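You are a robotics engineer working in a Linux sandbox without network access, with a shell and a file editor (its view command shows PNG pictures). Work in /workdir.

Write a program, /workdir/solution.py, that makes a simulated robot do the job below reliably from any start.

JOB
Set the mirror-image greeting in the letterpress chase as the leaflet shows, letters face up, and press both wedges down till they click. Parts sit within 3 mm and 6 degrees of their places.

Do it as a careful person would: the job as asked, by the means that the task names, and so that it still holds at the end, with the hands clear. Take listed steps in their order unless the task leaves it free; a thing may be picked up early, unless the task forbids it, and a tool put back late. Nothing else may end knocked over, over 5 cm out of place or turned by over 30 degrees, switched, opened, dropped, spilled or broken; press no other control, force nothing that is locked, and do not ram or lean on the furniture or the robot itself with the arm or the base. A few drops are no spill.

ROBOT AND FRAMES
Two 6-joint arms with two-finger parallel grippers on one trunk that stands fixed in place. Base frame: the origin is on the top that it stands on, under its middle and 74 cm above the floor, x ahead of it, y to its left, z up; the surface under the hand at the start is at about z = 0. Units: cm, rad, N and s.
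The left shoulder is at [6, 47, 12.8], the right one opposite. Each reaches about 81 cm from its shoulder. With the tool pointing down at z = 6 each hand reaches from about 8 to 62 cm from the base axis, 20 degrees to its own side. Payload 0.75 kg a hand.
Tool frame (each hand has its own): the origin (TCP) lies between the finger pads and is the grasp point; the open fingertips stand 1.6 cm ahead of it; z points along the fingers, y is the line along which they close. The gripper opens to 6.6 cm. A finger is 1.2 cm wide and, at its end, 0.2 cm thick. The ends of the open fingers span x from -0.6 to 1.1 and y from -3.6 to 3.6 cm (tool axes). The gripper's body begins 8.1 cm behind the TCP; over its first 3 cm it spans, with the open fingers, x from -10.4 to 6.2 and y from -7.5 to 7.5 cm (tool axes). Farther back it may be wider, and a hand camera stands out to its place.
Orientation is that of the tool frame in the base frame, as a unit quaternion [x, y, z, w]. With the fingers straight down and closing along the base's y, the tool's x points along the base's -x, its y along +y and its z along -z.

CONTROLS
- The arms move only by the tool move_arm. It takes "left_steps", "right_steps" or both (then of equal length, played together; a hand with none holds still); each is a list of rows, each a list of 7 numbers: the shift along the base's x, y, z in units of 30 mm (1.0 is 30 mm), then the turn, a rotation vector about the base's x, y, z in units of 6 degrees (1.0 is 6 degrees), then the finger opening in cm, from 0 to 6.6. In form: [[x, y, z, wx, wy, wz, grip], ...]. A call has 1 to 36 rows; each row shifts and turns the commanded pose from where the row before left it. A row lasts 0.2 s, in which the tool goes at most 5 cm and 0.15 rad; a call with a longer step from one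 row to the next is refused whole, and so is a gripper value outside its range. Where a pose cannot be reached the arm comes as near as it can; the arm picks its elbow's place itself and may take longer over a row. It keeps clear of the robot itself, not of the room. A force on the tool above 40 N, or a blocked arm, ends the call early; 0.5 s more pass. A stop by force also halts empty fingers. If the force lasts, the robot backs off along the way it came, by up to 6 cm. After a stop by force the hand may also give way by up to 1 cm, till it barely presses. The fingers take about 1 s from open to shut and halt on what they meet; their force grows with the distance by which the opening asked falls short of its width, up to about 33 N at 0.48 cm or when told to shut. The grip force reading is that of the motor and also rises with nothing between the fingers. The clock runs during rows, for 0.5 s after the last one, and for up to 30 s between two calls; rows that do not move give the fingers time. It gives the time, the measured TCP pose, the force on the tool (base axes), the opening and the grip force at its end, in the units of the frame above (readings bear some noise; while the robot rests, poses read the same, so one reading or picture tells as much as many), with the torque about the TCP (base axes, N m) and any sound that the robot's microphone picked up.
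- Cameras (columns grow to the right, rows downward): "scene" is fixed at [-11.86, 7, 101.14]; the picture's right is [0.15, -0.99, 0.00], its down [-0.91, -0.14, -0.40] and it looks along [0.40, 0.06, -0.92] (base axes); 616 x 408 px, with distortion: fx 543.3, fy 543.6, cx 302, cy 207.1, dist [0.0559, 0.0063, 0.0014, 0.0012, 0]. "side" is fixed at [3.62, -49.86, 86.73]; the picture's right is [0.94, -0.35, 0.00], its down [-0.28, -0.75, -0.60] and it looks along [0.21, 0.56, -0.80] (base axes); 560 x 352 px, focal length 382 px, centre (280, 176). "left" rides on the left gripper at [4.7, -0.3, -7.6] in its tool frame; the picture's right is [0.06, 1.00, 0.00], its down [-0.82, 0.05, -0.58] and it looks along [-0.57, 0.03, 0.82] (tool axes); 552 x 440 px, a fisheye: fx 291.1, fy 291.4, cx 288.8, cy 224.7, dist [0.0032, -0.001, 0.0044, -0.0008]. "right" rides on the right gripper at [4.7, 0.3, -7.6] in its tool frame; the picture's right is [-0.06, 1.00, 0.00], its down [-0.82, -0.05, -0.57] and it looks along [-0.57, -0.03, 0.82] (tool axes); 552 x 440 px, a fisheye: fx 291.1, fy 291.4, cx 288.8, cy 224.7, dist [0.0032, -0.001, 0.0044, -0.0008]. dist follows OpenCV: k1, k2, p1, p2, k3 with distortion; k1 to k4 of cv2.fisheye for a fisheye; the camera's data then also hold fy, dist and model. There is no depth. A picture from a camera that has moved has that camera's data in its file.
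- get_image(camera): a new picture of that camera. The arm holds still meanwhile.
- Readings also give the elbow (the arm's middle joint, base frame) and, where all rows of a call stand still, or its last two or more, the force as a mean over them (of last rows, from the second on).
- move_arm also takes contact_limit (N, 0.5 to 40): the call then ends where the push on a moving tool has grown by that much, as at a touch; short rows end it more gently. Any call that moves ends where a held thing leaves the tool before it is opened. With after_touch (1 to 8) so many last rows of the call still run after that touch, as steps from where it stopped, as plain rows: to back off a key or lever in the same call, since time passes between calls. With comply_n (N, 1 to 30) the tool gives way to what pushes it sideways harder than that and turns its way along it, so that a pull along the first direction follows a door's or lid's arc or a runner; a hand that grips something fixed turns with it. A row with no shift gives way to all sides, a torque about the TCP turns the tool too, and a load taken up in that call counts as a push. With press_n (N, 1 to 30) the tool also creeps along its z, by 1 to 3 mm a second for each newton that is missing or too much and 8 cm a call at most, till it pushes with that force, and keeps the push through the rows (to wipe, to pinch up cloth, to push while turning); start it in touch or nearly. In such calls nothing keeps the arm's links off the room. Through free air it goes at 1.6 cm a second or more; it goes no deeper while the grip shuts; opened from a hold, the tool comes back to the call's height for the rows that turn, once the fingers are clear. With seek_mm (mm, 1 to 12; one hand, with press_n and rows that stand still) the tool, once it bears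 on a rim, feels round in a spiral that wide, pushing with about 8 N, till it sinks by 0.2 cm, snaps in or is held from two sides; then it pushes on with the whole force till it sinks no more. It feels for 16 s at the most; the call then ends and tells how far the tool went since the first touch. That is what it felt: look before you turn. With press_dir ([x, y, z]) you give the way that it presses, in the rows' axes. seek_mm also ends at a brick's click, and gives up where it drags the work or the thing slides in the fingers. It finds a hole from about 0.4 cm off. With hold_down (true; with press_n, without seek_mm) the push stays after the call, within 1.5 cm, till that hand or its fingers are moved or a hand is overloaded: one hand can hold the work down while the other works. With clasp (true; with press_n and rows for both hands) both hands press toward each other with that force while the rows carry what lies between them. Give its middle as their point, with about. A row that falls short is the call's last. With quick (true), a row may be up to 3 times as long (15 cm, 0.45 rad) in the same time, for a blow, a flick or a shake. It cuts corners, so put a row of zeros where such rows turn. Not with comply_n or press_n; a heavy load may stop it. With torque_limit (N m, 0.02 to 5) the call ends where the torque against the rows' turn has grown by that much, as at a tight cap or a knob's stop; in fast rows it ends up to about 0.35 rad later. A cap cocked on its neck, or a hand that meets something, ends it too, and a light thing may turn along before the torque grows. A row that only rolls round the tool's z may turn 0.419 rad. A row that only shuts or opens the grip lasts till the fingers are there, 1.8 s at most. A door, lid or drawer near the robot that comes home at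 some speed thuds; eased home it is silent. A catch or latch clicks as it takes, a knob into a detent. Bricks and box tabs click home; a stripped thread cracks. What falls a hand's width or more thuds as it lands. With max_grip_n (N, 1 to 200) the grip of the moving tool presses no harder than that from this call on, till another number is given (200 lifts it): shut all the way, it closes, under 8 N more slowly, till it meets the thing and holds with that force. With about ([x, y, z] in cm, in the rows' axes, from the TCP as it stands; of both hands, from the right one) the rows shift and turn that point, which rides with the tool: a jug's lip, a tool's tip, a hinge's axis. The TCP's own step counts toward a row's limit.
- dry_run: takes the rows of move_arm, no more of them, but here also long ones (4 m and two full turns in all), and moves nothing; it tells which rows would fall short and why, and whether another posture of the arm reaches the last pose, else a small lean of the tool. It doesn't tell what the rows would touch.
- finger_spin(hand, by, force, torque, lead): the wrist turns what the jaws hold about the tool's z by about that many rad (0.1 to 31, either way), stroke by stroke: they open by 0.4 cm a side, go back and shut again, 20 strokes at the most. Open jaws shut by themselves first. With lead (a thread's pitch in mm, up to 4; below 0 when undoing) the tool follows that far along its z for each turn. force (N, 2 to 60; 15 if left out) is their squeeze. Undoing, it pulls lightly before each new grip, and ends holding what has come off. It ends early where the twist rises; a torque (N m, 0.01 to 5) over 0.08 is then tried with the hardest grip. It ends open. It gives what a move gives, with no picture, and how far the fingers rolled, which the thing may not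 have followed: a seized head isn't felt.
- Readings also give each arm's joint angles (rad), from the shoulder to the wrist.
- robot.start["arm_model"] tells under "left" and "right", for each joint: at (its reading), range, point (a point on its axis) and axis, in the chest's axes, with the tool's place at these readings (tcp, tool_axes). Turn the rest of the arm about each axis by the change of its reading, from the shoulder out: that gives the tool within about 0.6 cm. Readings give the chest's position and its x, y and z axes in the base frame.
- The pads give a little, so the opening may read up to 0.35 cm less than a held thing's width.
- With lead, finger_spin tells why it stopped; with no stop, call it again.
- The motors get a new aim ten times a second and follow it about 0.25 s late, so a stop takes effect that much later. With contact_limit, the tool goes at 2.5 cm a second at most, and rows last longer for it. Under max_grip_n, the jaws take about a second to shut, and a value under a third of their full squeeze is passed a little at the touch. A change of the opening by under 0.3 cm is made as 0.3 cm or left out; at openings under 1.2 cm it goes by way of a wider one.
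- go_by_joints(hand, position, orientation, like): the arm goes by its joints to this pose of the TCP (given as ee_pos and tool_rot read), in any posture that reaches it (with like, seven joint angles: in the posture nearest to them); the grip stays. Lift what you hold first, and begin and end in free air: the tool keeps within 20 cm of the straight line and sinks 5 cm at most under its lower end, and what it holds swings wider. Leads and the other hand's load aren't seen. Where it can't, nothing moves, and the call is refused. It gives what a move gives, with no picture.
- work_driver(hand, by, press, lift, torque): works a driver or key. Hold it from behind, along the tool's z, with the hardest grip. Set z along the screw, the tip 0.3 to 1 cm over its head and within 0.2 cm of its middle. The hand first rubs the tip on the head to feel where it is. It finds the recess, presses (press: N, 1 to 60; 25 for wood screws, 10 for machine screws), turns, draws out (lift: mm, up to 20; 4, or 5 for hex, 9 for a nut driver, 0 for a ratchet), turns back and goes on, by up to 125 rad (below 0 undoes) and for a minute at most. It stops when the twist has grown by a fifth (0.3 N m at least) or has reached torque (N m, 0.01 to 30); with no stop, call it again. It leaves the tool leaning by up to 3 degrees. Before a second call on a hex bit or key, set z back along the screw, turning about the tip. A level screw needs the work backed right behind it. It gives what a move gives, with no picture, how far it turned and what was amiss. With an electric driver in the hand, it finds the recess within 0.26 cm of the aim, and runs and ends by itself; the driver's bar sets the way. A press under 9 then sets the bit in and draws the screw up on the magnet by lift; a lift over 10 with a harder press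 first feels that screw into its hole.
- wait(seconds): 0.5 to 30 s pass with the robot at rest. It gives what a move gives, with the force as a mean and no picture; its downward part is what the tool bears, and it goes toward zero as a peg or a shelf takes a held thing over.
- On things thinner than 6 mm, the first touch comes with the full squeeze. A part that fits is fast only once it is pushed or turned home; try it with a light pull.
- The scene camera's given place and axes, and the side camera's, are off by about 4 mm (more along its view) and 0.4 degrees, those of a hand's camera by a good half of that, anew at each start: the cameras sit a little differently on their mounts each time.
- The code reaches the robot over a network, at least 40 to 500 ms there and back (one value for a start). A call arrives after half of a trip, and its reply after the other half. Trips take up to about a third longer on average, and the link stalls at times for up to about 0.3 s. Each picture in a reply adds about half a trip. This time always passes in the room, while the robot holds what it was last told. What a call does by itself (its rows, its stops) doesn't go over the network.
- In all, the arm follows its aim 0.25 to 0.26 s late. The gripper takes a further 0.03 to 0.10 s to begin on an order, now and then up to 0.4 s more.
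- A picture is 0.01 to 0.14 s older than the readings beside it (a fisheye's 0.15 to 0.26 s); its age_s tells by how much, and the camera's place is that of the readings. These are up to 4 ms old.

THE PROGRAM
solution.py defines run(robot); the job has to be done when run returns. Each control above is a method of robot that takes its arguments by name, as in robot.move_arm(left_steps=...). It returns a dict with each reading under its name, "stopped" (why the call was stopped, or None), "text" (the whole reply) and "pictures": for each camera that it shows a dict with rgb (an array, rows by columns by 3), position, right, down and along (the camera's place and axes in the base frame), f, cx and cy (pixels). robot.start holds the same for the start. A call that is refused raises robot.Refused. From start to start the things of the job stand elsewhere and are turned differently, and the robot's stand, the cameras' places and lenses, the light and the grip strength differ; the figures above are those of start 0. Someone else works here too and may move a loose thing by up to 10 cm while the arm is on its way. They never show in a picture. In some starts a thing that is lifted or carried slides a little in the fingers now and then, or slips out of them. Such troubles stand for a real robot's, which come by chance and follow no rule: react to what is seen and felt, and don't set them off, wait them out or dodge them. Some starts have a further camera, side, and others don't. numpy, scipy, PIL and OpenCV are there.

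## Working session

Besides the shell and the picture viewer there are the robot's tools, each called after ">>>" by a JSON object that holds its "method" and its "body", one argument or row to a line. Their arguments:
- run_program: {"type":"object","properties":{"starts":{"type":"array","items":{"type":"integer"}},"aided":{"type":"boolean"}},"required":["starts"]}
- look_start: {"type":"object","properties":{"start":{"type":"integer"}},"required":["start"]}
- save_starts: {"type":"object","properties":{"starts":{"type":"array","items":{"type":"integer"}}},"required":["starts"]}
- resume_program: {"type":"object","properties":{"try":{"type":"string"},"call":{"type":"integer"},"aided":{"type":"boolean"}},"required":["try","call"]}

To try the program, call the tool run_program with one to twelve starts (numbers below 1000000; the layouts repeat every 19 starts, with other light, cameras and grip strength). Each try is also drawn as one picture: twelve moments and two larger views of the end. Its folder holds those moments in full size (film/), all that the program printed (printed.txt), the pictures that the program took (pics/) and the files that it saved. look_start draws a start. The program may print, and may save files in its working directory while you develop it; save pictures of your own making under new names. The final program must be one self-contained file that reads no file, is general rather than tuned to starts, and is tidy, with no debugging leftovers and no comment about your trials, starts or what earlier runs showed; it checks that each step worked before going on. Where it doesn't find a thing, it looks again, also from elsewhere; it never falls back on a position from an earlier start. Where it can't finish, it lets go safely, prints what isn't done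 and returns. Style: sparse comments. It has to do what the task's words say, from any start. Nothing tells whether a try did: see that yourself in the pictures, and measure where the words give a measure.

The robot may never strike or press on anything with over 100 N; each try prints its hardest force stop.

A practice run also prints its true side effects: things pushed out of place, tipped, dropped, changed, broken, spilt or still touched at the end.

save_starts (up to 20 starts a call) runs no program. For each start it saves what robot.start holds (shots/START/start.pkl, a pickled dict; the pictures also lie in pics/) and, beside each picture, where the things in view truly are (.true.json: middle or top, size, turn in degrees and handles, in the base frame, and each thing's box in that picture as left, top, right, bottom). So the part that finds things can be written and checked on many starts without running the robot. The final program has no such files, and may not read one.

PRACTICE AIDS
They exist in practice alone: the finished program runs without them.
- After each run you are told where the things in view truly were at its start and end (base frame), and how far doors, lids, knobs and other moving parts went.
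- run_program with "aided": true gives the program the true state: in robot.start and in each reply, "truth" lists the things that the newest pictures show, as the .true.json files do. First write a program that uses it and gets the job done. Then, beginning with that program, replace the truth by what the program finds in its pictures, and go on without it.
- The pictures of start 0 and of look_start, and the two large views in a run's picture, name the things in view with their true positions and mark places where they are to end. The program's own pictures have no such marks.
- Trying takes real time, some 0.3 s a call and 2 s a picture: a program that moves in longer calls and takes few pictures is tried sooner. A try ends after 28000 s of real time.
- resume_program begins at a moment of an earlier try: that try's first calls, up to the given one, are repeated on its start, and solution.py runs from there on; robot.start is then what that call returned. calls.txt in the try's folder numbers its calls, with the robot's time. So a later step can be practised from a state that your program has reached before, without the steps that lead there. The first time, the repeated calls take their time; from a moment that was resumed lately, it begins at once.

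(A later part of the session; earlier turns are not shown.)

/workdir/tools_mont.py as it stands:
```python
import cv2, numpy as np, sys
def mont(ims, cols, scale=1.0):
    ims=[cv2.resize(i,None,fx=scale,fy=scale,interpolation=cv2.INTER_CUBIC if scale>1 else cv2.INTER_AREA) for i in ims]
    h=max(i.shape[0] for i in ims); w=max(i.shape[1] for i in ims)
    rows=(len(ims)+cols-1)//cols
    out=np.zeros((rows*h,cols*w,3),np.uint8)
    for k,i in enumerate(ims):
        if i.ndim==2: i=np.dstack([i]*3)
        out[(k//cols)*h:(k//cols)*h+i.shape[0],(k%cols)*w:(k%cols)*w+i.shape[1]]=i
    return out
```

```bash
cd /workdir; python3 -c "
import json,pickle,glob
for i in range(19):
    d=pickle.load(open(f'shots/{i}/start.pkl','rb'))
    th={}
    for f in glob.glob(f'shots/{i}/pics/*.true.json'):
        for t in json.load(open(f))['things']:
            th[(t['name'],tuple(t['centre']))]=t
    P=d['pictures']
    print(i,len(th),d['left_ee_pos'],d['right_ee_pos'],d['chest position'],d['arm_model']['left']['point'][1],P['scene']['position'],P['scene']['f'],P['scene']['rgb'].shape,P['left']['f'],P['left']['rgb'].shape,'side' in P)
    print('   ',' '.join(f\"{t['name'].replace('type letter ','').replace(' block','').replace('letterpress ','').replace(' ornament','').replace(' spacing ','').replace(' locking ','')}:{t['centre'][0]:.0f},{t['centre'][1]:.0f},{t['yaw']:.0f}\"+('' if t['tilt']==0 else '!TILT') for k,t in sorted(th.items())))
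print({t['name']:t['size'] for t in th.values()})
"
```

```text
0 16 [35.91, 28.09, 21.32] [34.84, -5.42, 21.08] [0.02, -0.0, 12.81] [6.0, 47.0, 0.0] [-11.86   7.   101.14] 543.3 (408, 616, 3) 291.1 (440, 552, 3) True
    flower:46,-11,-171 heart:13,20,39 chase:33,-1,-95 longwedge:27,-17,20 longbar:10,-20,-107 longbar:38,-20,-137 shortwedge:17,2,-48 shortbar:37,-28,-177 a:19,37,-25 h:18,13,-48 k:43,28,-162 n:51,31,90 o:29,22,-144 t:37,16,-40 u:13,26,-13 y:47,8,-7
1 16 [31.47, 42.98, 33.85] [39.55, -46.96, 20.33] [-0.01, 0.01, 12.81] [6.0, 47.0, 0.0] [ -6.47  15.96 107.51] 418.1 (408, 616, 3) 291.1 (440, 552, 3) True
    flower:39,8,95 heart:37,16,-77 chase:16,13,10 longwedge:32,4,-71 longbar:31,16,-107 longbar:31,-7,-35 shortwedge:21,-12,11 shortbar:47,-18,-135 a:29,34,-9 h:49,36,-106 k:23,26,165 n:43,33,170 o:35,42,-154 t:29,25,72 u:13,25,121 y:24,34,70
2 16 [32.93, 12.54, 21.32] [32.57, -13.43, 21.31] [-0.01, -0.01, 12.78] [6.0, 47.0, 0.0] [ 11.49  13.65 143.9 ] 543.3 (408, 616, 3) 291.1 (440, 552, 3) True
    flower:41,31,77 heart:23,29,153 chase:29,-1,29 longwedge:34,-18,-93 longbar:30,-31,-7 longbar:45,-16,88 shortwedge:23,-23,105 shortbar:60,-26,28 a:22,15,72 h:41,14,74 k:42,21,-123 n:34,19,-169 o:35,34,88 t:29,15,58 u:12,30,90 y:45,-2,144
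3 16 [30.75, 17.43, 23.54] [33.17, -11.98, 21.29] [-0.02, 0.03, 12.8] [6.0, 47.0, 0.0] [-15.27  25.42 142.31] 530.6 (408, 616, 3) 291.1 (440, 552, 3) True
    flower:18,21,76 heart:26,30,-158 chase:29,6,-155 longwedge:15,-23,104 longbar:33,-23,-4 longbar:51,-31,-2 shortwedge:27,-30,158 shortbar:42,-12,176 a:13,15,-14 h:46,31,105 k:47,36,117 n:47,-4,-120 o:19,-14,3 t:20,35,-150 u:34,20,110 y:42,23,141
4 16 [33.96, 9.3, 21.17] [36.37, -20.28, 21.28] [0.0, 0.01, 12.83] [6.0, 47.0, 0.0] [ 9.02 26.41 98.37] 543.3 (408, 616, 3) 291.1 (440, 552, 3) True
    flower:44,26,-42 heart:20,-5,-40 chase:33,3,-85 longwedge:32,-26,-133 longbar:42,-32,179 longbar:42,-23,170 shortwedge:25,-12,-118 shortbar:45,-15,-63 a:48,-4,-95 h:56,33,-122 k:13,12,-20 n:31,36,61 o:22,-17,-86 t:50,28,138 u:27,23,97 y:44,18,-122
5 16 [31.53, 15.88, 27.92] [26.79, -10.61, 26.87] [0.0, 0.01, 12.8] [6.0, 47.0, 0.0] [ -4.28  22.98 137.33] 518.9 (408, 616, 3) 291.1 (440, 552, 3) True
    flower:22,20,-84 heart:36,8,-88 chase:24,-1,-84 longwedge:10,-15,166 longbar:30,-15,-10 longbar:42,-30,173 shortwedge:39,-5,18 shortbar:45,-12,-161 a:28,15,178 h:46,-5,53 k:51,30,-55 n:45,30,38 o:34,37,106 t:25,27,-44 u:44,20,-84 y:24,33,91
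6 16 [29.53, 37.93, 31.62] [28.75, -1.78, 21.19] [-0.0, 0.0, 12.8] [6.0, 47.0, 0.0] [  2.5   12.45 107.26] 415.3 (408, 616, 3) 291.1 (440, 552, 3) True
    flower:6,23,-88 heart:26,36,54 chase:18,11,178 longwedge:31,-20,75 longbar:36,-12,-87 longbar:40,2,84 shortwedge:44,-30,-82 shortbar:42,-13,-65 a:35,35,10 h:46,10,136 k:20,23,-81 n:34,10,103 o:48,22,22 t:33,15,115 u:18,-5,-118 y:48,40,49
7 16 [33.05, 25.62, 28.16] [34.05, -8.94, 21.32] [0.01, -0.02, 12.8] [6.0, 47.0, 0.0] [-11.95  -8.37 130.73] 543.3 (408, 616, 3) 291.1 (440, 552, 3) True
    flower:8,4,-58 heart:24,42,52 chase:32,7,180 longwedge:29,-13,-172 longbar:12,-15,-79 longbar:35,-21,32 shortwedge:24,-23,-170 shortbar:40,-8,114 a:44,20,-112 h:14,3,93 k:28,31,124 n:13,27,117 o:33,32,60 t:29,42,58 u:17,9,-117 y:37,23,-112
8 16 [31.1, 16.65, 23.49] [33.7, -10.44, 23.63] [-0.02, -0.02, 12.8] [6.0, 47.0, 0.0] [ 10.91  15.09 103.63] 404.9 (408, 616, 3) 291.1 (440, 552, 3) True
    flower:24,35,-9 heart:43,-0,-38 chase:19,3,-176 longwedge:18,-27,-109 longbar:36,-9,-177 longbar:36,-23,87 shortwedge:40,-25,13 shortbar:47,-14,-92 a:23,23,-57 h:39,31,-116 k:46,35,-45 n:29,22,-33 o:30,-16,41 t:31,15,-58 u:28,28,86 y:43,7,112
9 16 [35.46, 33.31, 28.34] [28.81, -2.5, 23.75] [-0.0, 0.0, 12.79] [6.0, 47.0, 0.0] [ -2.66  17.99 102.87] 474.6 (408, 616, 3) 291.1 (440, 552, 3) True
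    flower:21,32,-154 heart:47,38,16 chase:22,5,-71 longwedge:44,6,54 longbar:14,-14,170 longbar:36,-0,-91 shortwedge:25,-15,72 shortbar:44,-16,109 a:20,41,-156 h:28,38,-85 k:44,30,90 n:43,46,-94 o:36,37,-147 t:36,-12,-29 u:36,15,-149 y:41,14,-43
10 16 [33.68, 24.66, 21.41] [34.14, -8.85, 21.25] [-0.01, -0.01, 12.79] [6.0, 47.0, 0.0] [ -4.3  -20.45 128.91] 543.3 (408, 616, 3) 291.1 (440, 552, 3) True
    flower:20,3,-14 heart:35,34,53 chase:38,4,-121 longwedge:35,-14,27 longbar:25,-25,7 longbar:46,-16,-87 shortwedge:17,-18,97 shortbar:19,-9,-122 a:31,21,-36 h:42,32,-70 k:24,28,172 n:26,35,-103 o:42,38,36 t:12,8,-41 u:47,20,73 y:38,23,116
11 16 [33.73, 10.12, 21.25] [31.01, -16.87, 27.62] [-0.01, 0.0, 12.8] [6.0, 47.0, 0.0] [-14.81  27.63 137.27] 543.3 (408, 616, 3) 291.1 (440, 552, 3) True
    flower:40,37,155 heart:21,8,-174 chase:40,-3,-97 longwedge:24,-16,18 longbar:21,-2,130 longbar:24,-26,-27 shortwedge:54,-30,13 shortbar:34,-26,-74 a:32,25,-167 h:50,34,-40 k:19,29,-170 n:32,15,-1 o:20,15,120 t:46,29,73 u:39,26,-36 y:27,16,-15
12 16 [31.97, 14.92, 23.47] [33.95, -9.54, 21.14] [-0.02, 0.01, 12.81] [6.0, 47.0, 0.0] [ 2.79  5.79 99.76] 543.3 (408, 616, 3) 291.1 (440, 552, 3) True
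    flower:16,-6,-36 heart:36,27,-63 chase:32,1,-84 longwedge:22,-15,84 longbar:33,-17,-41 longbar:47,-5,101 shortwedge:46,-21,6 shortbar:35,-29,13 a:35,16,-80 h:15,35,156 k:29,31,-9 n:18,12,95 o:17,7,-25 t:16,-1,-176 u:27,20,135 y:48,7,-141
13 16 [31.94, 15.04, 26.69] [27.29, -9.39, 26.27] [-0.02, -0.01, 12.78] [6.0, 47.0, 0.0] [ 28.58 -10.94 103.16] 442.5 (408, 616, 3) 291.1 (440, 552, 3) True
    flower:43,18,-38 heart:54,24,-74 chase:32,0,-90 longwedge:47,-10,-54 longbar:10,-11,112 longbar:43,-23,128 shortwedge:36,-23,175 shortbar:43,5,-94 a:29,29,150 h:48,-3,39 k:17,1,134 n:29,20,-32 o:48,25,167 t:11,24,60 u:48,6,0 y:19,16,-177
14 16 [32.82, 25.92, 28.26] [34.84, -5.81, 21.12] [-0.03, 0.0, 12.8] [6.0, 47.0, 0.0] [  1.47  -1.25 100.57] 512.9 (408, 616, 3) 291.1 (440, 552, 3) True
    flower:41,16,110 heart:29,30,97 chase:30,0,-89 longwedge:12,-15,-157 longbar:30,-24,-57 longbar:44,-22,69 shortwedge:46,2,155 shortbar:45,-13,-175 a:29,38,-55 h:32,14,-33 k:23,27,-103 n:10,2,-102 o:43,-4,174 t:32,23,-96 u:49,24,131 y:48,13,42
15 16 [40.19, 27.44, 21.29] [34.2, -8.53, 21.16] [0.01, 0.01, 12.78] [6.0, 47.0, 0.0] [ -7.95  23.79 102.24] 432.7 (408, 616, 3) 291.1 (440, 552, 3) True
    flower:23,16,64 heart:42,31,123 chase:34,2,-98 longwedge:46,-2,78 longbar:16,-27,-156 longbar:44,-20,-71 shortwedge:27,-19,-153 shortbar:18,-1,-24 a:48,8,-154 h:51,32,142 k:38,25,-137 n:34,42,124 o:17,33,1 t:46,-8,84 u:38,20,-117 y:22,25,-27
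16 16 [35.38, 22.19, 21.37] [26.19, -12.02, 21.38] [-0.01, -0.01, 12.8] [6.0, 47.0, 0.0] [ -8.18 -15.59 135.02] 543.3 (408, 616, 3) 291.1 (440, 552, 3) True
    flower:46,18,54 heart:22,17,68 chase:30,4,-164 longwedge:25,-12,-90 longbar:23,-28,158 longbar:44,-2,90 shortwedge:48,-22,173 shortbar:38,-22,-13 a:35,23,-87 h:42,26,20 k:21,25,52 n:16,30,94 o:36,35,-93 t:26,38,-27 u:39,42,-150 y:35,19,79
17 16 [42.1, 33.87, 21.27] [28.88, 0.15, 21.13] [-0.01, 0.0, 12.8] [6.0, 47.0, 0.0] [ -3.77  20.39 107.32] 417.3 (408, 616, 3) 291.1 (440, 552, 3) True
    flower:22,30,-152 heart:38,34,133 chase:32,5,-90 longwedge:22,-12,-41 longbar:17,-24,4 longbar:38,-16,-61 shortwedge:20,1,-54 shortbar:54,-24,-111 a:45,19,-130 h:25,23,20 k:31,25,13 n:31,42,42 o:49,33,-12 t:12,3,-139 u:42,5,148 y:21,37,91
18 16 [32.07, 26.83, 29.82] [34.94, -4.96, 21.11] [-0.0, 0.01, 12.79] [6.0, 47.0, 0.0] [-4.57 23.38 96.95] 405.8 (408, 616, 3) 291.1 (440, 552, 3) True
    flower:8,-4,121 heart:9,6,138 chase:22,0,-90 longwedge:21,-22,-25 longbar:23,-31,-3 longbar:37,-21,97 shortwedge:36,-7,90 shortbar:20,-14,-33 a:35,29,-97 h:16,36,23 k:12,-17,84 n:38,-1,-168 o:17,14,142 t:36,16,-99 u:30,20,15 y:25,30,16
{'letterpress chase': [19.2, 14.6, 2.0], 'type letter k block': [2.7, 3.0, 2.3], 'type letter n block': [2.5, 3.0, 2.3], 'type letter a block': [2.4, 3.0, 2.3], 'type letter h block': [2.6, 3.0, 2.3], 'type letter t block': [2.0, 3.0, 2.3], 'heart ornament': [2.7, 3.0, 2.3], 'type letter u block': [2.2, 3.0, 2.3], 'type letter o block': [2.1, 3.0, 2.3], 'type letter y block': [2.2, 3.0, 2.3], 'flower ornament': [2.9, 3.0, 2.3], 'long spacing bar': [12.2, 1.6, 1.6], 'short spacing bar': [9.2, 1.6, 1.6], 'long locking wedge': [5.4, 2.4, 2.1], 'short locking wedge': [2.4, 4.2, 2.1]}
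```

```bash
cd /workdir; cat > solution.py <<'E'
import numpy as np, pickle, time
from scipy.spatial.transform import Rotation as Rot
LOG=[]
def rec(tag,r):
    LOG.append((tag,r)); return r
def down(yaw):
    return Rot.from_euler('z',yaw,degrees=True)*Rot.from_quat([0,1,0,0])
def run(robot):
    print([a for a in dir(robot) if not a.startswith('_')])
    st=robot.start; rec('start',st)
    cmd={h:(np.array(st[h+'_ee_pos']),Rot.from_quat(st[h+'_tool_rot'])) for h in('left','right')}
    def go(h,p,R,g=6.6,**k):
        p0,R0=cmd[h]; d=np.array(p)-p0; w=(R*R0.inv()).as_rotvec()
        n=int(max(1,np.ceil(np.linalg.norm(d)/3),np.ceil(np.linalg.norm(w)/0.13)))
        rows=[list(d/n/3)+list(np.degrees(w)/6/n)+[g]]*n
        t=time.time()
        r=robot.move_arm(**{h+'_steps':rows},**k)
        cmd[h]=(np.array(p,float),R)
        print('go',h,p,'->',r[h+'_ee_pos'],np.degrees((Rot.from_quat(r[h+'_tool_rot'])*R.inv()).as_rotvec()).round(2),r[h+'_contact_force'],r['time_s'],r['stopped'],list(r.get('pictures',{})),round(time.time()-t,1))
        return rec(('go',h,p,R.as_quat()),r)
    def pic(c):
        t=time.time(); r=robot.get_image(camera=c); print('pic',c,list(r.keys()),round(time.time()-t,1)); return rec(('pic',c),r)
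    r=go('right',[25,-30,25],down(0)); print(r['text']); print(r.keys())
    r=pic('scene'); print(r['text'])
    for p,y in [([30,25,15],0),([30,25,15],0),([30,25,10],0),([20,25,10],0),([20,25,10],-60),([20,15,12],-90),([33,0,10],-90),([33,0,10],0),([33,0,5],0),([40,20,8],40),([40,20,8],100)]:
        go('left',p,down(y)); pic('left')
    go('left',[25,35,25],down(0))
    pic('scene')
    go('right',[42,-8,18],Rot.from_euler('y',0,degrees=True)*down(0)); pic('right')
    go('right',[46,-8,12],Rot.from_euler('y',0,degrees=True)*down(0)); pic('right')
    go('right',[46,-2,20],Rot.from_euler('y',-15,degrees=True)*down(0)); pic('right')
    print(robot.dry_run(right_steps=[[5,5,0,0,0,0,6.6]])['text'])
    print(robot.wait(seconds=1)['text'])
    pickle.dump(LOG,open('log.pkl','wb'))
E
```

```text
(no output)
```

>>> {"method": "run_program", "body": {
  "starts": [0],
  "aided": true
}}

```text
start 0: the program ran to its end; ended at 38 s after 34 calls; force stops 0; side effects: none; picture: runs/002_start0/film.png
truly, at the start (base frame, cm): letterpress chase middle [33.0, -1.2, 1.0], turned -95.0 degrees; type letter k block middle [42.8, 28.1, 1.2], turned -162.0 degrees; type letter n block middle [50.6, 30.7, 1.2], turned 90.0 degrees; type letter a block middle [19.4, 37.4, 1.2], turned -25.0 degrees; type letter h block middle [17.7, 12.8, 1.2], turned -48.0 degrees; type letter t block middle [36.7, 16.2, 1.2], turned -40.0 degrees; heart ornament middle [12.7, 19.9, 1.2], turned 39.0 degrees; type letter u block middle [13.1, 25.7, 1.2], turned -13.0 degrees; type letter o block middle [28.6, 22.3, 1.2], turned -144.0 degrees; type letter y block middle [46.7, 7.7, 1.2], turned -7.0 degrees; flower ornament middle [45.7, -11.1, 1.2], turned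 -171.0 degrees; long spacing bar middle [9.6, -20.2, 0.8], turned -107.0 degrees; long spacing bar middle [38.3, -20.3, 0.8], turned -137.0 degrees; short spacing bar middle [37.1, -27.7, 0.8], turned -177.0 degrees; long locking wedge middle [26.7, -16.8, 1.1], turned 20.0 degrees; short locking wedge middle [17.0, 2.3, 1.1], turned -48.0 degrees
truly, at the end (base frame, cm): letterpress chase middle [33.0, -1.2, 1.0], turned -95.0 degrees; type letter k block middle [42.8, 28.1, 1.2], turned -162.0 degrees; type letter n block middle [50.6, 30.7, 1.2], turned 90.0 degrees; type letter a block middle [19.4, 37.4, 1.2], turned -25.0 degrees; type letter h block middle [17.7, 12.8, 1.2], turned -48.0 degrees; type letter t block middle [36.7, 16.2, 1.2], turned -40.0 degrees; heart ornament middle [12.7, 19.9, 1.2], turned 39.0 degrees; type letter u block middle [13.1, 25.7, 1.2], turned -13.0 degrees; type letter o block middle [28.6, 22.3, 1.2], turned -144.0 degrees; type letter y block middle [46.7, 7.7, 1.2], turned -7.0 degrees; flower ornament middle [45.7, -11.1, 1.2], turned -171.0 degrees; long spacing bar middle [9.6, -20.2, 0.8], turned -107.0 degrees; long spacing bar middle [38.3, -20.3, 0.8], turned -137.0 degrees; short spacing bar middle [37.1, -27.7, 0.8], turned -177.0 degrees; long locking wedge middle [26.7, -16.8, 1.1], turned 20.0 degrees; short locking wedge middle [17.0, 2.3, 1.1], turned -48.0 degrees
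3, -1.8] 13.2 None [] 0.7
pic left ['stopped', 'text', 'taken', 'truth', 'pictures'] 0.7
go left [33, 0, 10] -> [32.72, 0.22, 9.85] [ 0.08  0.89 -0.  ] [-8.7, 15.7, -2.2] 15.5 None [] 0.8
pic left ['stopped', 'text', 'taken', 'truth', 'pictures'] 0.7
go left [33, 0, 10] -> [33.06, 0.19, 9.6] [ 0.34 -0.11 -0.23] [1.2, -1.8, 1.8] 19.1 None [] 1.3
pic left ['stopped', 'text', 'taken', 'truth', 'pictures'] 0.6
go left [33, 0, 5] -> [33.04, 0.19, 5.05] [ 0.   -0.46  0.  ] [0.3, -1.4, 4.0] 20.4 None [] 0.5
pic left ['stopped', 'text', 'taken', 'truth', 'pictures'] 0.6
go left [40, 20, 8] -> [39.82, 20.13, 7.23] [ 1.62  0.59 -0.23] [10.7, -9.2, -1.9] 22.9 None [] 0.9
pic left ['stopped', 'text', 'taken', 'truth', 'pictures'] 0.6
go left [40, 20, 8] -> [39.81, 20.25, 7.65] [ 2.12  0.92 -0.1 ] [-5.4, 4.3, -2.9] 25.7 None [] 1.0
pic left ['stopped', 'text', 'taken', 'truth', 'pictures'] 0.7
go left [25, 35, 25] -> [25.34, 34.92, 24.97] [ 0.11 -0.11  0.34] [3.9, -3.3, -1.5] 29.4 None [] 1.4
pic scene ['stopped', 'text', 'taken', 'truth', 'pictures'] 0.5
go right [42, -8, 18] -> [41.83, -8.16, 18.21] [0.23 0.11 0.11] [-13.1, -14.2, -7.1] 32.4 None [] 1.1
pic right ['stopped', 'text', 'taken', 'truth', 'pictures'] 0.6
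go right [46, -8, 12] -> [45.48, -8.29, 12.23] [0.   0.46 0.  ] [-15.4, -15.0, -3.3] 33.9 None [] 0.6
pic right ['stopped', 'text', 'taken', 'truth', 'pictures'] 0.6
go right [46, -2, 20] -> [45.86, -5.32, 15.74] [-0.01  7.89  0.11] [-10.3, -12.4, -2.6] 35.6 None [] 0.6
pic right ['stopped', 'text', 'taken', 'truth', 'pictures'] 0.7
right hand would fall short: row 1 (row 1: the arm is stretched; short by 21.1 cm and 0.0 rad; no clear posture reaches the last pose from here)
time_s: 37.7
left_ee_pos: [25.29, 34.97, 25.07]
left_tool_rot: [0.0, 1.0, 0.001, 0.001]
left_contact_force: [2.1, -1.7, -1.4]
left_mean force: [2.79, -2.01, -0.9]
left_ft_torque: [-0.08, -0.16, 0.03]
left_grip_width: 6.59
left_gripper_force: 0.1
left_joint angles: [0.559, -0.433, 0.0, 1.92, -0.002, 1.655, 0.559]
left_elbow: [-0.12, 50.8, 42.48]
right_ee_pos: [45.92, -5.27, 15.99]
right_tool_rot: [0.0, 0.998, 0.003, 0.064]
right_contact_force: [-8.5, -9.5, -2.3]
right_mean force: [-9.0, -10.54, -2.69]
right_ft_torque: [0.18, -0.12, 0.09]
right_grip_width: 6.59
right_gripper_force: 0.1
right_joint angles: [0.84, 0.923, 0.0, 0.321, -0.093, 1.806, 0.812]
right_elbow: [24.39, -26.51, 26.19]
chest position: [0.02, -0.0, 12.81]
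chest axes: [[1.0, 0.0, 0.0], [0.0, 1.0, 0.0], [0.0, 0.0, 1.0]]
```

```bash
cd /workdir; ls runs/002_start0 runs/002_start0/pics | head -70; head -c 3800 runs/002_start0/printed.txt
```

```text
runs/002_start0:
calls.txt
film
film.png
log.pkl
pics
printed.txt
solution.py

runs/002_start0/pics:
000_left.json
000_left.png
000_right.json
000_right.png
000_scene.json
000_scene.png
000_side.json
000_side.png
002_scene.json
002_scene.png
004_left.json
004_left.png
006_left.json
006_left.png
008_left.json
008_left.png
011_left.json
011_left.png
013_left.json
013_left.png
015_left.json
015_left.png
018_left.json
018_left.png
020_left.json
020_left.png
022_left.json
022_left.png
025_left.json
025_left.png
028_left.json
028_left.png
030_scene.json
030_scene.png
032_right.json
032_right.png
034_right.json
034_right.png
037_right.json
037_right.png
['Refused', 'start']
go right [25, -30, 25] -> [25.17, -29.74, 25.38] [ 0.46 -0.34  0.  ] [5.6, 6.1, 4.1] 2.4 None [] 0.9
time_s: 2.4
left_ee_pos: [35.87, 28.12, 21.34]
left_tool_rot: [0.001, 1.0, 0.005, -0.007]
left_contact_force: [-5.0, 3.3, -3.7]
left_ft_torque: [-0.09, -0.25, 0.01]
left_grip_width: 6.59
left_gripper_force: 0.1
left_joint angles: [0.565, -0.009, 0.0, 1.63, 0.0, 1.538, 0.562]
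left_elbow: [10.81, 43.91, 42.82]
right_ee_pos: [25.17, -29.74, 25.38]
right_tool_rot: [0.0, 1.0, 0.004, 0.003]
right_contact_force: [5.6, 6.1, 4.1]
right_ft_torque: [0.11, -0.25, -0.05]
right_grip_width: 6.59
right_gripper_force: 0.0
right_joint angles: [0.731, -0.337, 0.0, 1.831, 0.003, 1.639, 0.73]
right_elbow: [2.81, -49.89, 43.11]
right joints allow a turn about the tool's z of: [2.269, -3.665]
chest position: [0.02, -0.0, 12.81]
chest axes: [[1.0, 0.0, 0.0], [0.0, 1.0, 0.0], [0.0, 0.0, 1.0]]
dict_keys(['stopped', 'text', 'time_s', 'left_ee_pos', 'left_tool_rot', 'left_contact_force', 'left_ft_torque', 'left_grip_width', 'left_gripper_force', 'left_joint angles', 'left_elbow', 'right_ee_pos', 'right_tool_rot', 'right_contact_force', 'right_ft_torque', 'right_grip_width', 'right_gripper_force', 'right_joint angles', 'right_elbow', "right joints allow a turn about the tool's z of", 'chest position', 'chest axes', 'truth', 'pictures'])
pic scene ['stopped', 'text', 'taken', 'truth', 'pictures'] 0.5
taken
go left [30, 25, 15] -> [30.06, 25.09, 14.85] [0.46 0.57 0.23] [9.0, -6.6, 1.1] 4.2 None [] 0.6
pic left ['stopped', 'text', 'taken', 'truth', 'pictures'] 0.6
go left [30, 25, 15] -> [30.03, 25.11, 14.82] [0.46 0.46 0.23] [8.2, -6.2, 1.4] 5.3 None [] 0.4
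pic left ['stopped', 'text', 'taken', 'truth', 'pictures'] 0.5
go left [30, 25, 10] -> [29.89, 25.18, 10.56] [-0.34 -0.46  0.23] [-0.6, -0.8, 4.6] 6.7 None [] 0.5
pic left ['stopped', 'text', 'taken', 'truth', 'pictures'] 0.5
go left [20, 25, 10] -> [20.01, 24.82, 9.98] [0.34 0.   0.34] [4.8, -8.1, -0.4] 8.4 None [] 0.6
pic left ['stopped', 'text', 'taken', 'truth', 'pictures'] 0.8
go left [20, 25, 10] -> [19.93, 25.02, 10.03] [-0.03  0.41  0.25] [5.3, -6.8, -1.5] 11.2 None [] 1.0
pic left ['stopped', 'text', 'taken', 'truth', 'pictures'] 0.7
go left [20, 15, 12] -> [20.08, 15.4, 12.11] [0.08 0.89 0.4 ] [-3.2, 7.3, -1.8] 13.2 None [] 0.7
pic left ['stopped', 'text', 'taken', 'truth', 'pictures'] 0.7
go left [33, 0, 10] -> [32.72, 0.22, 9.85] [ 0.08  0.89 -0.  ] [-8.7, 15.7, -2.2] 15.5 None [] 0.8
pic left ['stopped', 'text', 'taken', 'truth', 'pictures'] 0.7
go left [33, 0, 10] -> [33.06, 0.19, 9.6] [ 0.34 -0.11 -0.23] [1.2, -1.8, 1.8] 19.1 None [] 1.3
pic left ['stopped', 'text', 'taken', 'truth', 'pictures'] 0.6
go left [33, 0, 5] -> [33.04, 0.19, 5.05] [ 0.   -0.46  0.  ] [0.3, -1.4, 4.0] 20.4 None [] 0.5
pic left ['stopped', 'text', 'taken', 'truth', 'pictures'] 0.6
go left [40, 20, 8] -> [39.82, 20.13, 7.23] [ 1.62  0.59 -0.23] [10.7, -9.2, -1.9] 22.9 None [] 0.9
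pic left ['stopped', 'text', 'taken', 'truth', 'pictures'] 0.6
go left [40, 20, 8] -> [39.81, 20.25, 7.65] [ 2.12  0.92 -0.1 ] [-5.4, 4.3, -2.9] 25.7 None [] 1.0
pic left ['stopped', 'text', 'taken', 'truth', 'pictures'] 0.7
go left [25, 35, 25] -> [25.34, 34.92, 24.97] [ 0.11 -0.11  0.34] [3.9, -3.3, -1.5] 29.4 None [] 1.4
pic scene ['stopped', 'text', 'taken', 'truth', 'pictures'] 0.5
go right [42, -8, 18] -> [41.83, -8.16, 18.21] [0.23 0.11 0.11] [-13.1, -14.2, -7.1] 32.4 None [] 1.1
pic right ['stopped', 'text', 'taken', 'truth', 'pictures'] 0.6
go right [46, -8, 12] -> [45.48, -8.29, 12.23] [0.   0.46 0.  ] [-15.4, -15.0, -3.3] 33.9 None [] 0.6
pic right ['stopped', 'text', 'taken', 'truth', 'pictures'] 0.6
go right [46, -2, 20] -> [45.86, -5.32, 15.74] [-0.01  7.89  0.11] [-10.3, -12.4, -2.6] 35.6 None [] 0.6
pic right
```

```bash
cd /workdir; head -12 runs/002_start0/calls.txt | cut -c1-200; python3 -c "
from tools_mont import *
d='runs/002_start0/pics/'
cv2.imwrite('tmp/a.png',mont([cv2.imread(d+f) for f in ['004_left.png','011_left.png','018_left.png','020_left.png','022_left.png','028_left.png']],3))
cv2.imwrite('tmp/b.png',mont([cv2.rotate(cv2.imread(d+f),cv2.ROTATE_180)[0:300,100:420] for f in ['032_right.png','034_right.png']],2,2.8))
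"
```

```text
1 2.4 s move_arm
2 2.6 s get_image
3 4.2 s move_arm
4 4.4 s get_image
5 5.3 s move_arm
6 5.5 s get_image
7 6.7 s move_arm
8 6.8 s get_image
9 8.4 s move_arm
10 8.6 s get_image
11 11.2 s move_arm
12 11.3 s get_image
```

View /workdir/tmp/a.png

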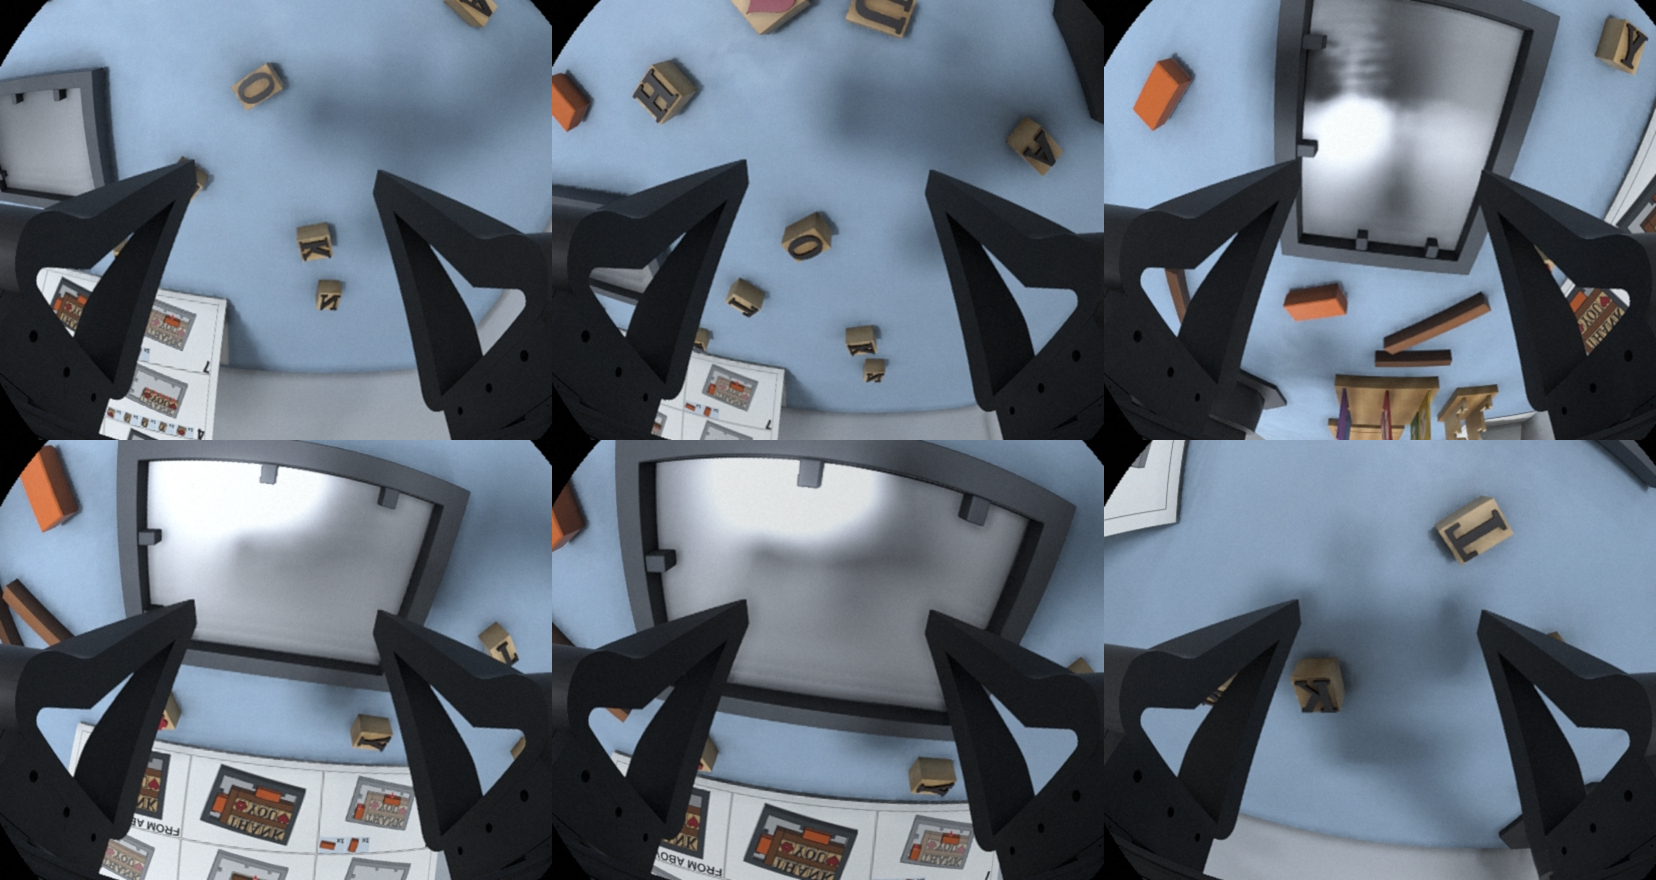

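View /workdir/tmp/b.png

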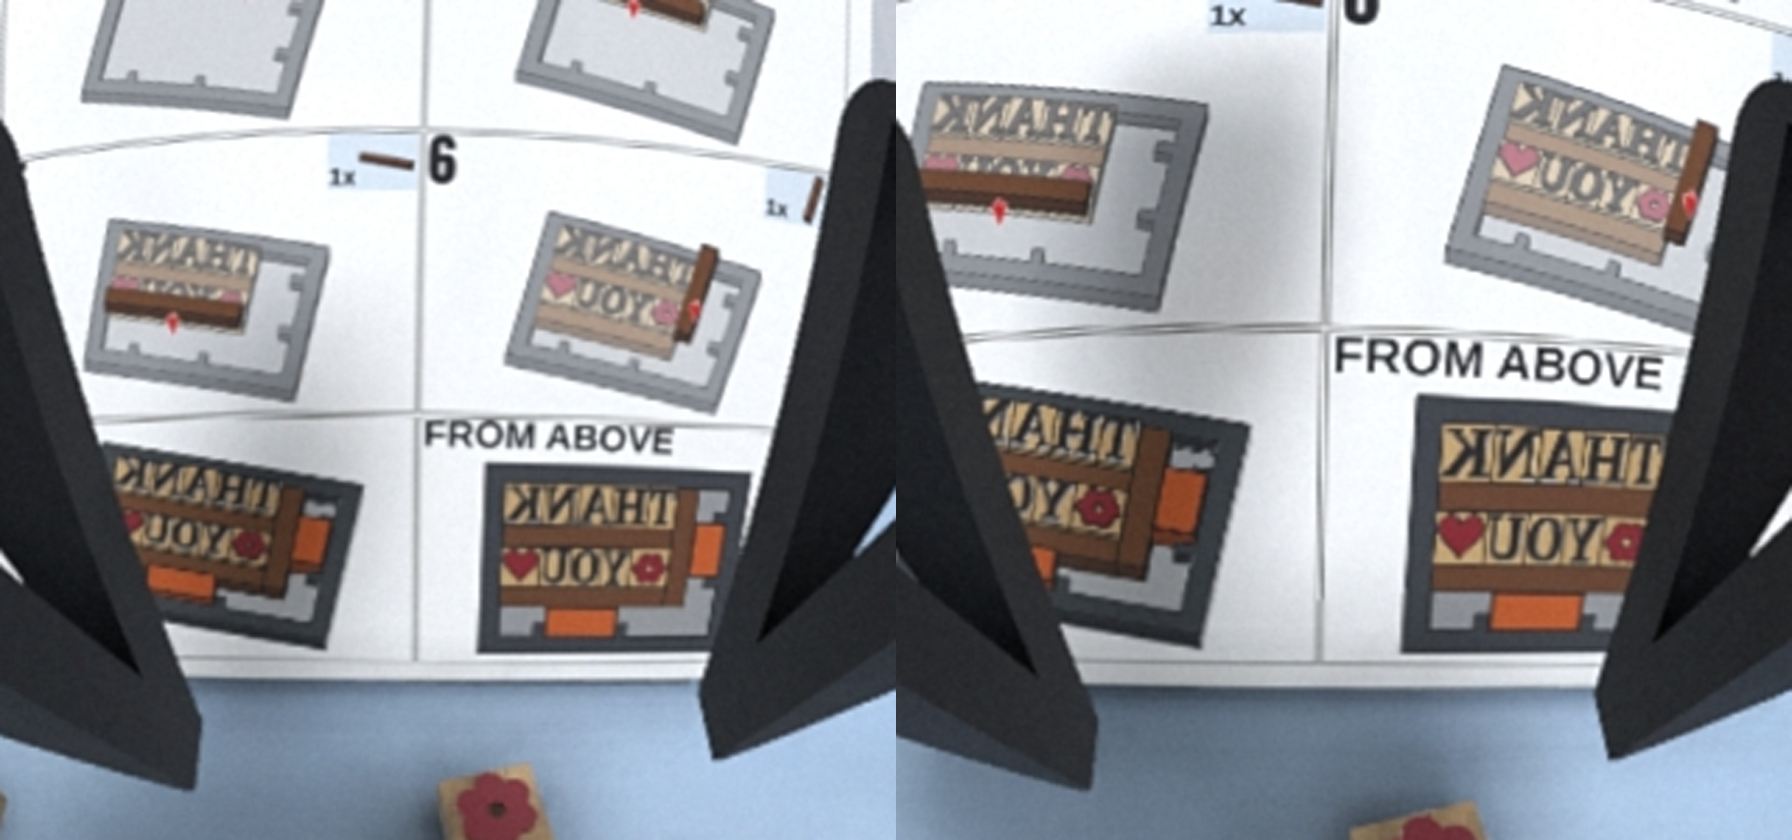

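```bash
cd /workdir; cat > dev.py <<'E'
import numpy as np, cv2, pickle, json
from scipy.spatial.transform import Rotation as Rot
from scipy.optimize import least_squares
np.set_printoptions(suppress=True,precision=2,linewidth=170)
def campose(p):
    R=np.array([p['right'],p['down'],p['along']],float).T
    u,s,vt=np.linalg.svd(R); return u@vt,np.array(p['position'],float)
def proj(p,Xc):
    fx=p['f'];fy=p.get('fy',fx)
    if p.get('model')=='fisheye':
        r=np.hypot(Xc[...,0],Xc[...,1])+1e-12; th=np.arctan2(r,Xc[...,2]);k=p['dist'];t2=th*th
        s=th*(1+t2*(k[0]+t2*(k[1]+t2*(k[2]+t2*k[3]))))/r
        return np.stack([fx*s*Xc[...,0]+p['cx'],fy*s*Xc[...,1]+p['cy']],-1)
    x=Xc[...,0]/Xc[...,2];y=Xc[...,1]/Xc[...,2]
    if 'dist' in p:
        k=p['dist'];r2=x*x+y*y;g=1+r2*(k[0]+r2*(k[1]+r2*k[4]))
        x,y=x*g+2*k[2]*x*y+k[3]*(r2+2*x*x),y*g+k[2]*(r2+2*y*y)+2*k[3]*x*y
    return np.stack([fx*x+p['cx'],fy*y+p['cy']],-1)
C8=np.array([[a,b,c] for a in(-.5,.5) for b in(-.5,.5) for c in(-.5,.5)])
def corners(t):
    c=np.array(t['centre'],float); c[2]=sum(t['foot_top_z'])/2
    return (C8*t['size'])@Rot.from_euler('z',t['yaw'],degrees=True).as_matrix().T+c
E
python3 -c "
from dev import *
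L=pickle.load(open('runs/002_start0/log.pkl','rb'))
print(L[4][1]['truth'][:3] if isinstance(L[4][1]['truth'],list) else L[4][1]['truth'])
print(L[4][1]['pictures']['left'].keys())
print(L[0][1].keys())
"
```

```text
[{'name': 'letterpress chase', 'centre': [33.0, -1.2, 1.0], 'size': [19.2, 14.6, 2.0], 'yaw': -95.0, 'tilt': 0, 'foot_top_z': [0.0, 2.0]}, {'name': 'type letter k block', 'centre': [42.8, 28.1, 1.2], 'size': [2.7, 3.0, 2.3], 'yaw': -162.0, 'tilt': 0, 'foot_top_z': [0.0, 2.3]}, {'name': 'type letter n block', 'centre': [50.6, 30.7, 1.2], 'size': [2.5, 3.0, 2.3], 'yaw': 90.0, 'tilt': 0, 'foot_top_z': [0.0, 2.3]}]
dict_keys(['position', 'right', 'down', 'along', 'f', 'cx', 'cy', 'fy', 'dist', 'model', 'age_s', 'rgb'])
dict_keys(['stopped', 'text', 'time_s', 'left_ee_pos', 'left_tool_rot', 'left_contact_force', 'left_ft_torque', 'left_grip_width', 'left_gripper_force', 'left_joint angles', 'left_elbow', 'right_ee_pos', 'right_tool_rot', 'right_contact_force', 'right_ft_torque', 'right_grip_width', 'right_gripper_force', 'right_joint angles', 'right_elbow', 'chest position', 'chest axes', 'truth', 'pictures', 'arm_model'])
```

```bash
cd /workdir; cat > a1.py <<'E'
from dev import *
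for i in range(19):
    d=pickle.load(open(f'shots/{i}/start.pkl','rb'))
    for h in('left','right','scene'):
        p=d['pictures'][h]; R,c=campose(p); H,W=p['rgb'].shape[:2]
        th=[t for t in json.load(open(f'shots/{i}/pics/000_{h}.true.json'))['things'] if 'chase' not in t['name'] and 'bar' not in t['name'] and t['box'][0]>2 and t['box'][1]>2 and t['box'][2]<W-3 and t['box'][3]<H-3]
        if len(th)<4: continue
        def res(x):
            R2=Rot.from_rotvec(x[:3]).as_matrix()@R; c2=c+x[3:6]; o=[]
            for t in th:
                uv=proj(p,(corners(t)-c2)@R2); o+=list(np.r_[uv.min(0),uv.max(0)]-t['box']+x[6:8].tolist()*2)
            return np.r_[o,x[6:8]*100]
        s=least_squares(res,np.zeros(8),loss='soft_l1')
        dR=Rot.from_rotvec(s.x[:3])
        if h!='scene':
            tcp=np.array(d[h+'_ee_pos']); t2=c+s.x[3:6]+dR.apply(tcp-c)
            print(i,h,len(th),'rms %.2f'%np.sqrt(np.mean(s.fun**2)),'rot',np.degrees(s.x[:3]),'cam',s.x[3:6],'tcp',t2-tcp,tcp)
        elif i<5: print(i,h,len(th),'rms %.2f'%np.sqrt(np.mean(s.fun**2)),'rot',np.degrees(s.x[:3]),'cam',s.x[3:6])
E
python3 a1.py
```

```text
Traceback (most recent call last):
  File "/workdir/a1.py", line 6, in <module>
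    th=[t for t in json.load(open(f'shots/{i}/pics/000_{h}.true.json'))['things'] if 'chase' not in t['name'] and 'bar' not in t['name'] and t['box'][0]>2 and t['box'][1]>2 and t['box'][2]<W-3 and t['box'][3]<H-3]
                                                                                                                                             ~^^^^^^^
KeyError: 'box'
```

```bash
cd /workdir; sed -i "s/if 'chase' not in/if 'box' in t and 'chase' not in/" a1.py; python3 a1.py
```

```text
0 left 5 rms 2.17 rot [-0.82 -3.19  1.13] cam [-0.93 -0.09 -0.15] tcp [-0.52 -0.11  0.12] [35.91 28.09 21.32]
0 scene 12 rms 0.95 rot [ 0.14 -0.12  0.46] cam [-0.38 -0.57  0.2 ]
1 left 10 rms 1.75 rot [ 1.33 -3.24  0.2 ] cam [-1.94 -0.   -0.52] tcp [-1.51  0.19 -0.23] [31.47 42.98 33.85]
1 scene 12 rms 0.49 rot [-0.33  0.7  -0.21] cam [ 2.08 -0.17  0.6 ]
2 left 7 rms 3.47 rot [-3.43  0.02  2.97] cam [-1.74  0.35 -0.61] tcp [-1.76  0.14 -0.62] [32.93 12.54 21.32]
2 scene 10 rms 0.85 rot [0.78 0.26 0.24] cam [ 1.53 -0.87  0.25]
3 left 5 rms 3.14 rot [-1.72 -2.29  3.63] cam [-1.46  0.7  -0.21] tcp [-1.18  0.77 -0.03] [30.75 17.43 23.54]
3 scene 11 rms 0.46 rot [0.4  0.32 0.2 ] cam [0.34 0.04 0.78]
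4 left 4 rms 6.52 rot [ 4.38 -9.52 -1.21] cam [-4.11 -1.25 -2.73] tcp [-2.9  -0.81 -1.82] [33.96  9.3  21.17]
4 scene 11 rms 1.99 rot [ 0.29  1.25 -0.2 ] cam [ 1.79 -0.79  1.44]
5 left 10 rms 3.16 rot [-2.76  0.94 -0.12] cam [-0.61  0.   -0.42] tcp [-0.73 -0.38 -0.5 ] [31.53 15.88 27.92]
5 right 5 rms 3.36 rot [ 0.37 -2.56  1.99] cam [-2.07 -0.23 -0.84] tcp [-1.72 -0.02 -0.63] [ 26.79 -10.61  26.87]
6 left 5 rms 1.30 rot [ 1.06 -2.51  1.94] cam [-1.98  1.11 -1.28] tcp [-1.67  1.41 -1.07] [29.53 37.93 31.62]
6 right 6 rms 4.97 rot [-1.29 -4.86  2.83] cam [ 0.07 -0.08 -0.86] tcp [ 0.72  0.   -0.43] [28.75 -1.78 21.19]
7 left 5 rms 1.30 rot [ 4.04 -8.1  -0.68] cam [-3.1  -1.54 -2.12] tcp [-2.07 -1.09 -1.35] [33.05 25.62 28.16]
8 left 9 rms 2.36 rot [-0.5  -0.31 -2.55] cam [-0.76  0.4  -0.65] tcp [-0.71  0.13 -0.62] [31.1  16.65 23.49]
8 right 4 rms 2.42 rot [ 1.75 -0.29  2.56] cam [-0.73 -1.37 -0.65] tcp [-0.69 -0.93 -0.63] [ 33.7  -10.44  23.63]
9 left 8 rms 1.08 rot [ 0.08 -0.6  -1.  ] cam [-0.4  -0.02 -0.22] tcp [-0.31 -0.09 -0.17] [35.46 33.31 28.34]
9 right 4 rms 1.97 rot [3.6  6.33 5.14] cam [ 1.89 -3.09  0.68] tcp [ 1.01 -2.21  0.21] [28.81 -2.5  23.75]
10 left 7 rms 1.92 rot [ 2.83 -5.59  0.69] cam [-1.42 -1.05 -0.67] tcp [-0.7  -0.63 -0.15] [33.68 24.66 21.41]
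11 left 6 rms 3.23 rot [ 3.23 -5.64 -3.5 ] cam [-1.84 -0.21 -1.63] tcp [-1.09 -0.1  -1.1 ] [33.73 10.12 21.25]
11 right 4 rms 2.19 rot [ 3.24 -3.03 -3.34] cam [-2.45 -0.35 -1.53] tcp [-2.07 -0.21 -1.29] [ 31.01 -16.87  27.62]
12 left 7 rms 4.82 rot [-1.4  -4.73 -4.22] cam [-2.02 -0.06 -1.17] tcp [-1.4  -0.6  -0.76] [31.97 14.92 23.47]
13 left 7 rms 1.26 rot [-3.25  5.47 -0.8 ] cam [0.26 0.94 0.1 ] tcp [-0.49  0.43 -0.32] [31.94 15.04 26.69]
13 right 7 rms 3.77 rot [-1.03 -1.28  0.88] cam [-0.29 -0.01 -0.46] tcp [-0.11 -0.07 -0.35] [27.29 -9.39 26.27]
14 left 8 rms 1.38 rot [ 2.11 -6.36  2.09] cam [-1.23 -1.41 -1.1 ] tcp [-0.43 -0.96 -0.52] [32.82 25.92 28.26]
14 right 5 rms 2.14 rot [ 3.91 -2.58  3.03] cam [-2.48 -0.07  0.01] tcp [-2.15  0.7   0.23] [34.84 -5.81 21.12]
15 left 8 rms 2.15 rot [ 0.03 -3.74  1.24] cam [-1.57 -0.59 -0.33] tcp [-1.09 -0.48 -0.01] [40.19 27.44 21.29]
15 right 4 rms 1.89 rot [ 3.8  -1.65 -0.85] cam [-1.19 -0.29 -1.11] tcp [-0.97  0.15 -0.97] [34.2  -8.53 21.16]
16 left 7 rms 2.01 rot [-0.88 -2.33 -0.56] cam [-1.59 -0.55 -0.67] tcp [-1.28 -0.71 -0.48] [35.38 22.19 21.37]
16 right 4 rms 5.66 rot [-0.45  2.31  2.95] cam [ 0.48 -1.08  0.1 ] tcp [ 0.18 -0.91 -0.08] [ 26.19 -12.02  21.38]
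17 left 4 rms 1.63 rot [ 0.17 -0.93 -0.18] cam [-1.13  0.01  0.01] tcp [-1.01  0.02  0.09] [42.1  33.87 21.27]
18 left 6 rms 1.21 rot [ 1.63 -5.3  -1.81] cam [-2.9  -0.21 -0.97] tcp [-2.21 -0.16 -0.5 ] [32.07 26.83 29.82]
```

```bash
cd /workdir; python3 -c "
from tools_mont import *
cv2.imwrite('tmp/a.png',mont([cv2.imread(f'shots/{i}/pics/000_{h}.png')[:300,60:500] for i,h in [(2,'left'),(4,'left'),(4,'right'),(5,'left'),(7,'right'),(8,'left'),(9,'left'),(9,'right'),(12,'left'),(14,'right'),(17,'left'),(17,'right')]],4))
d='runs/002_start0/pics/'
cv2.imwrite('tmp/b.png',mont([cv2.imread(d+'018_left.png')[40:150,10:120],cv2.imread(d+'018_left.png')[245:355,160:270],cv2.imread(d+'028_left.png')[40:150,315:425],cv2.imread(d+'028_left.png')[150:260,120:230],cv2.imread(d+'022_left.png')[15:125,375:485],cv2.imread(d+'022_left.png')[70:180,50:160]],3,4.5))
"
```

```text
(no output)
```

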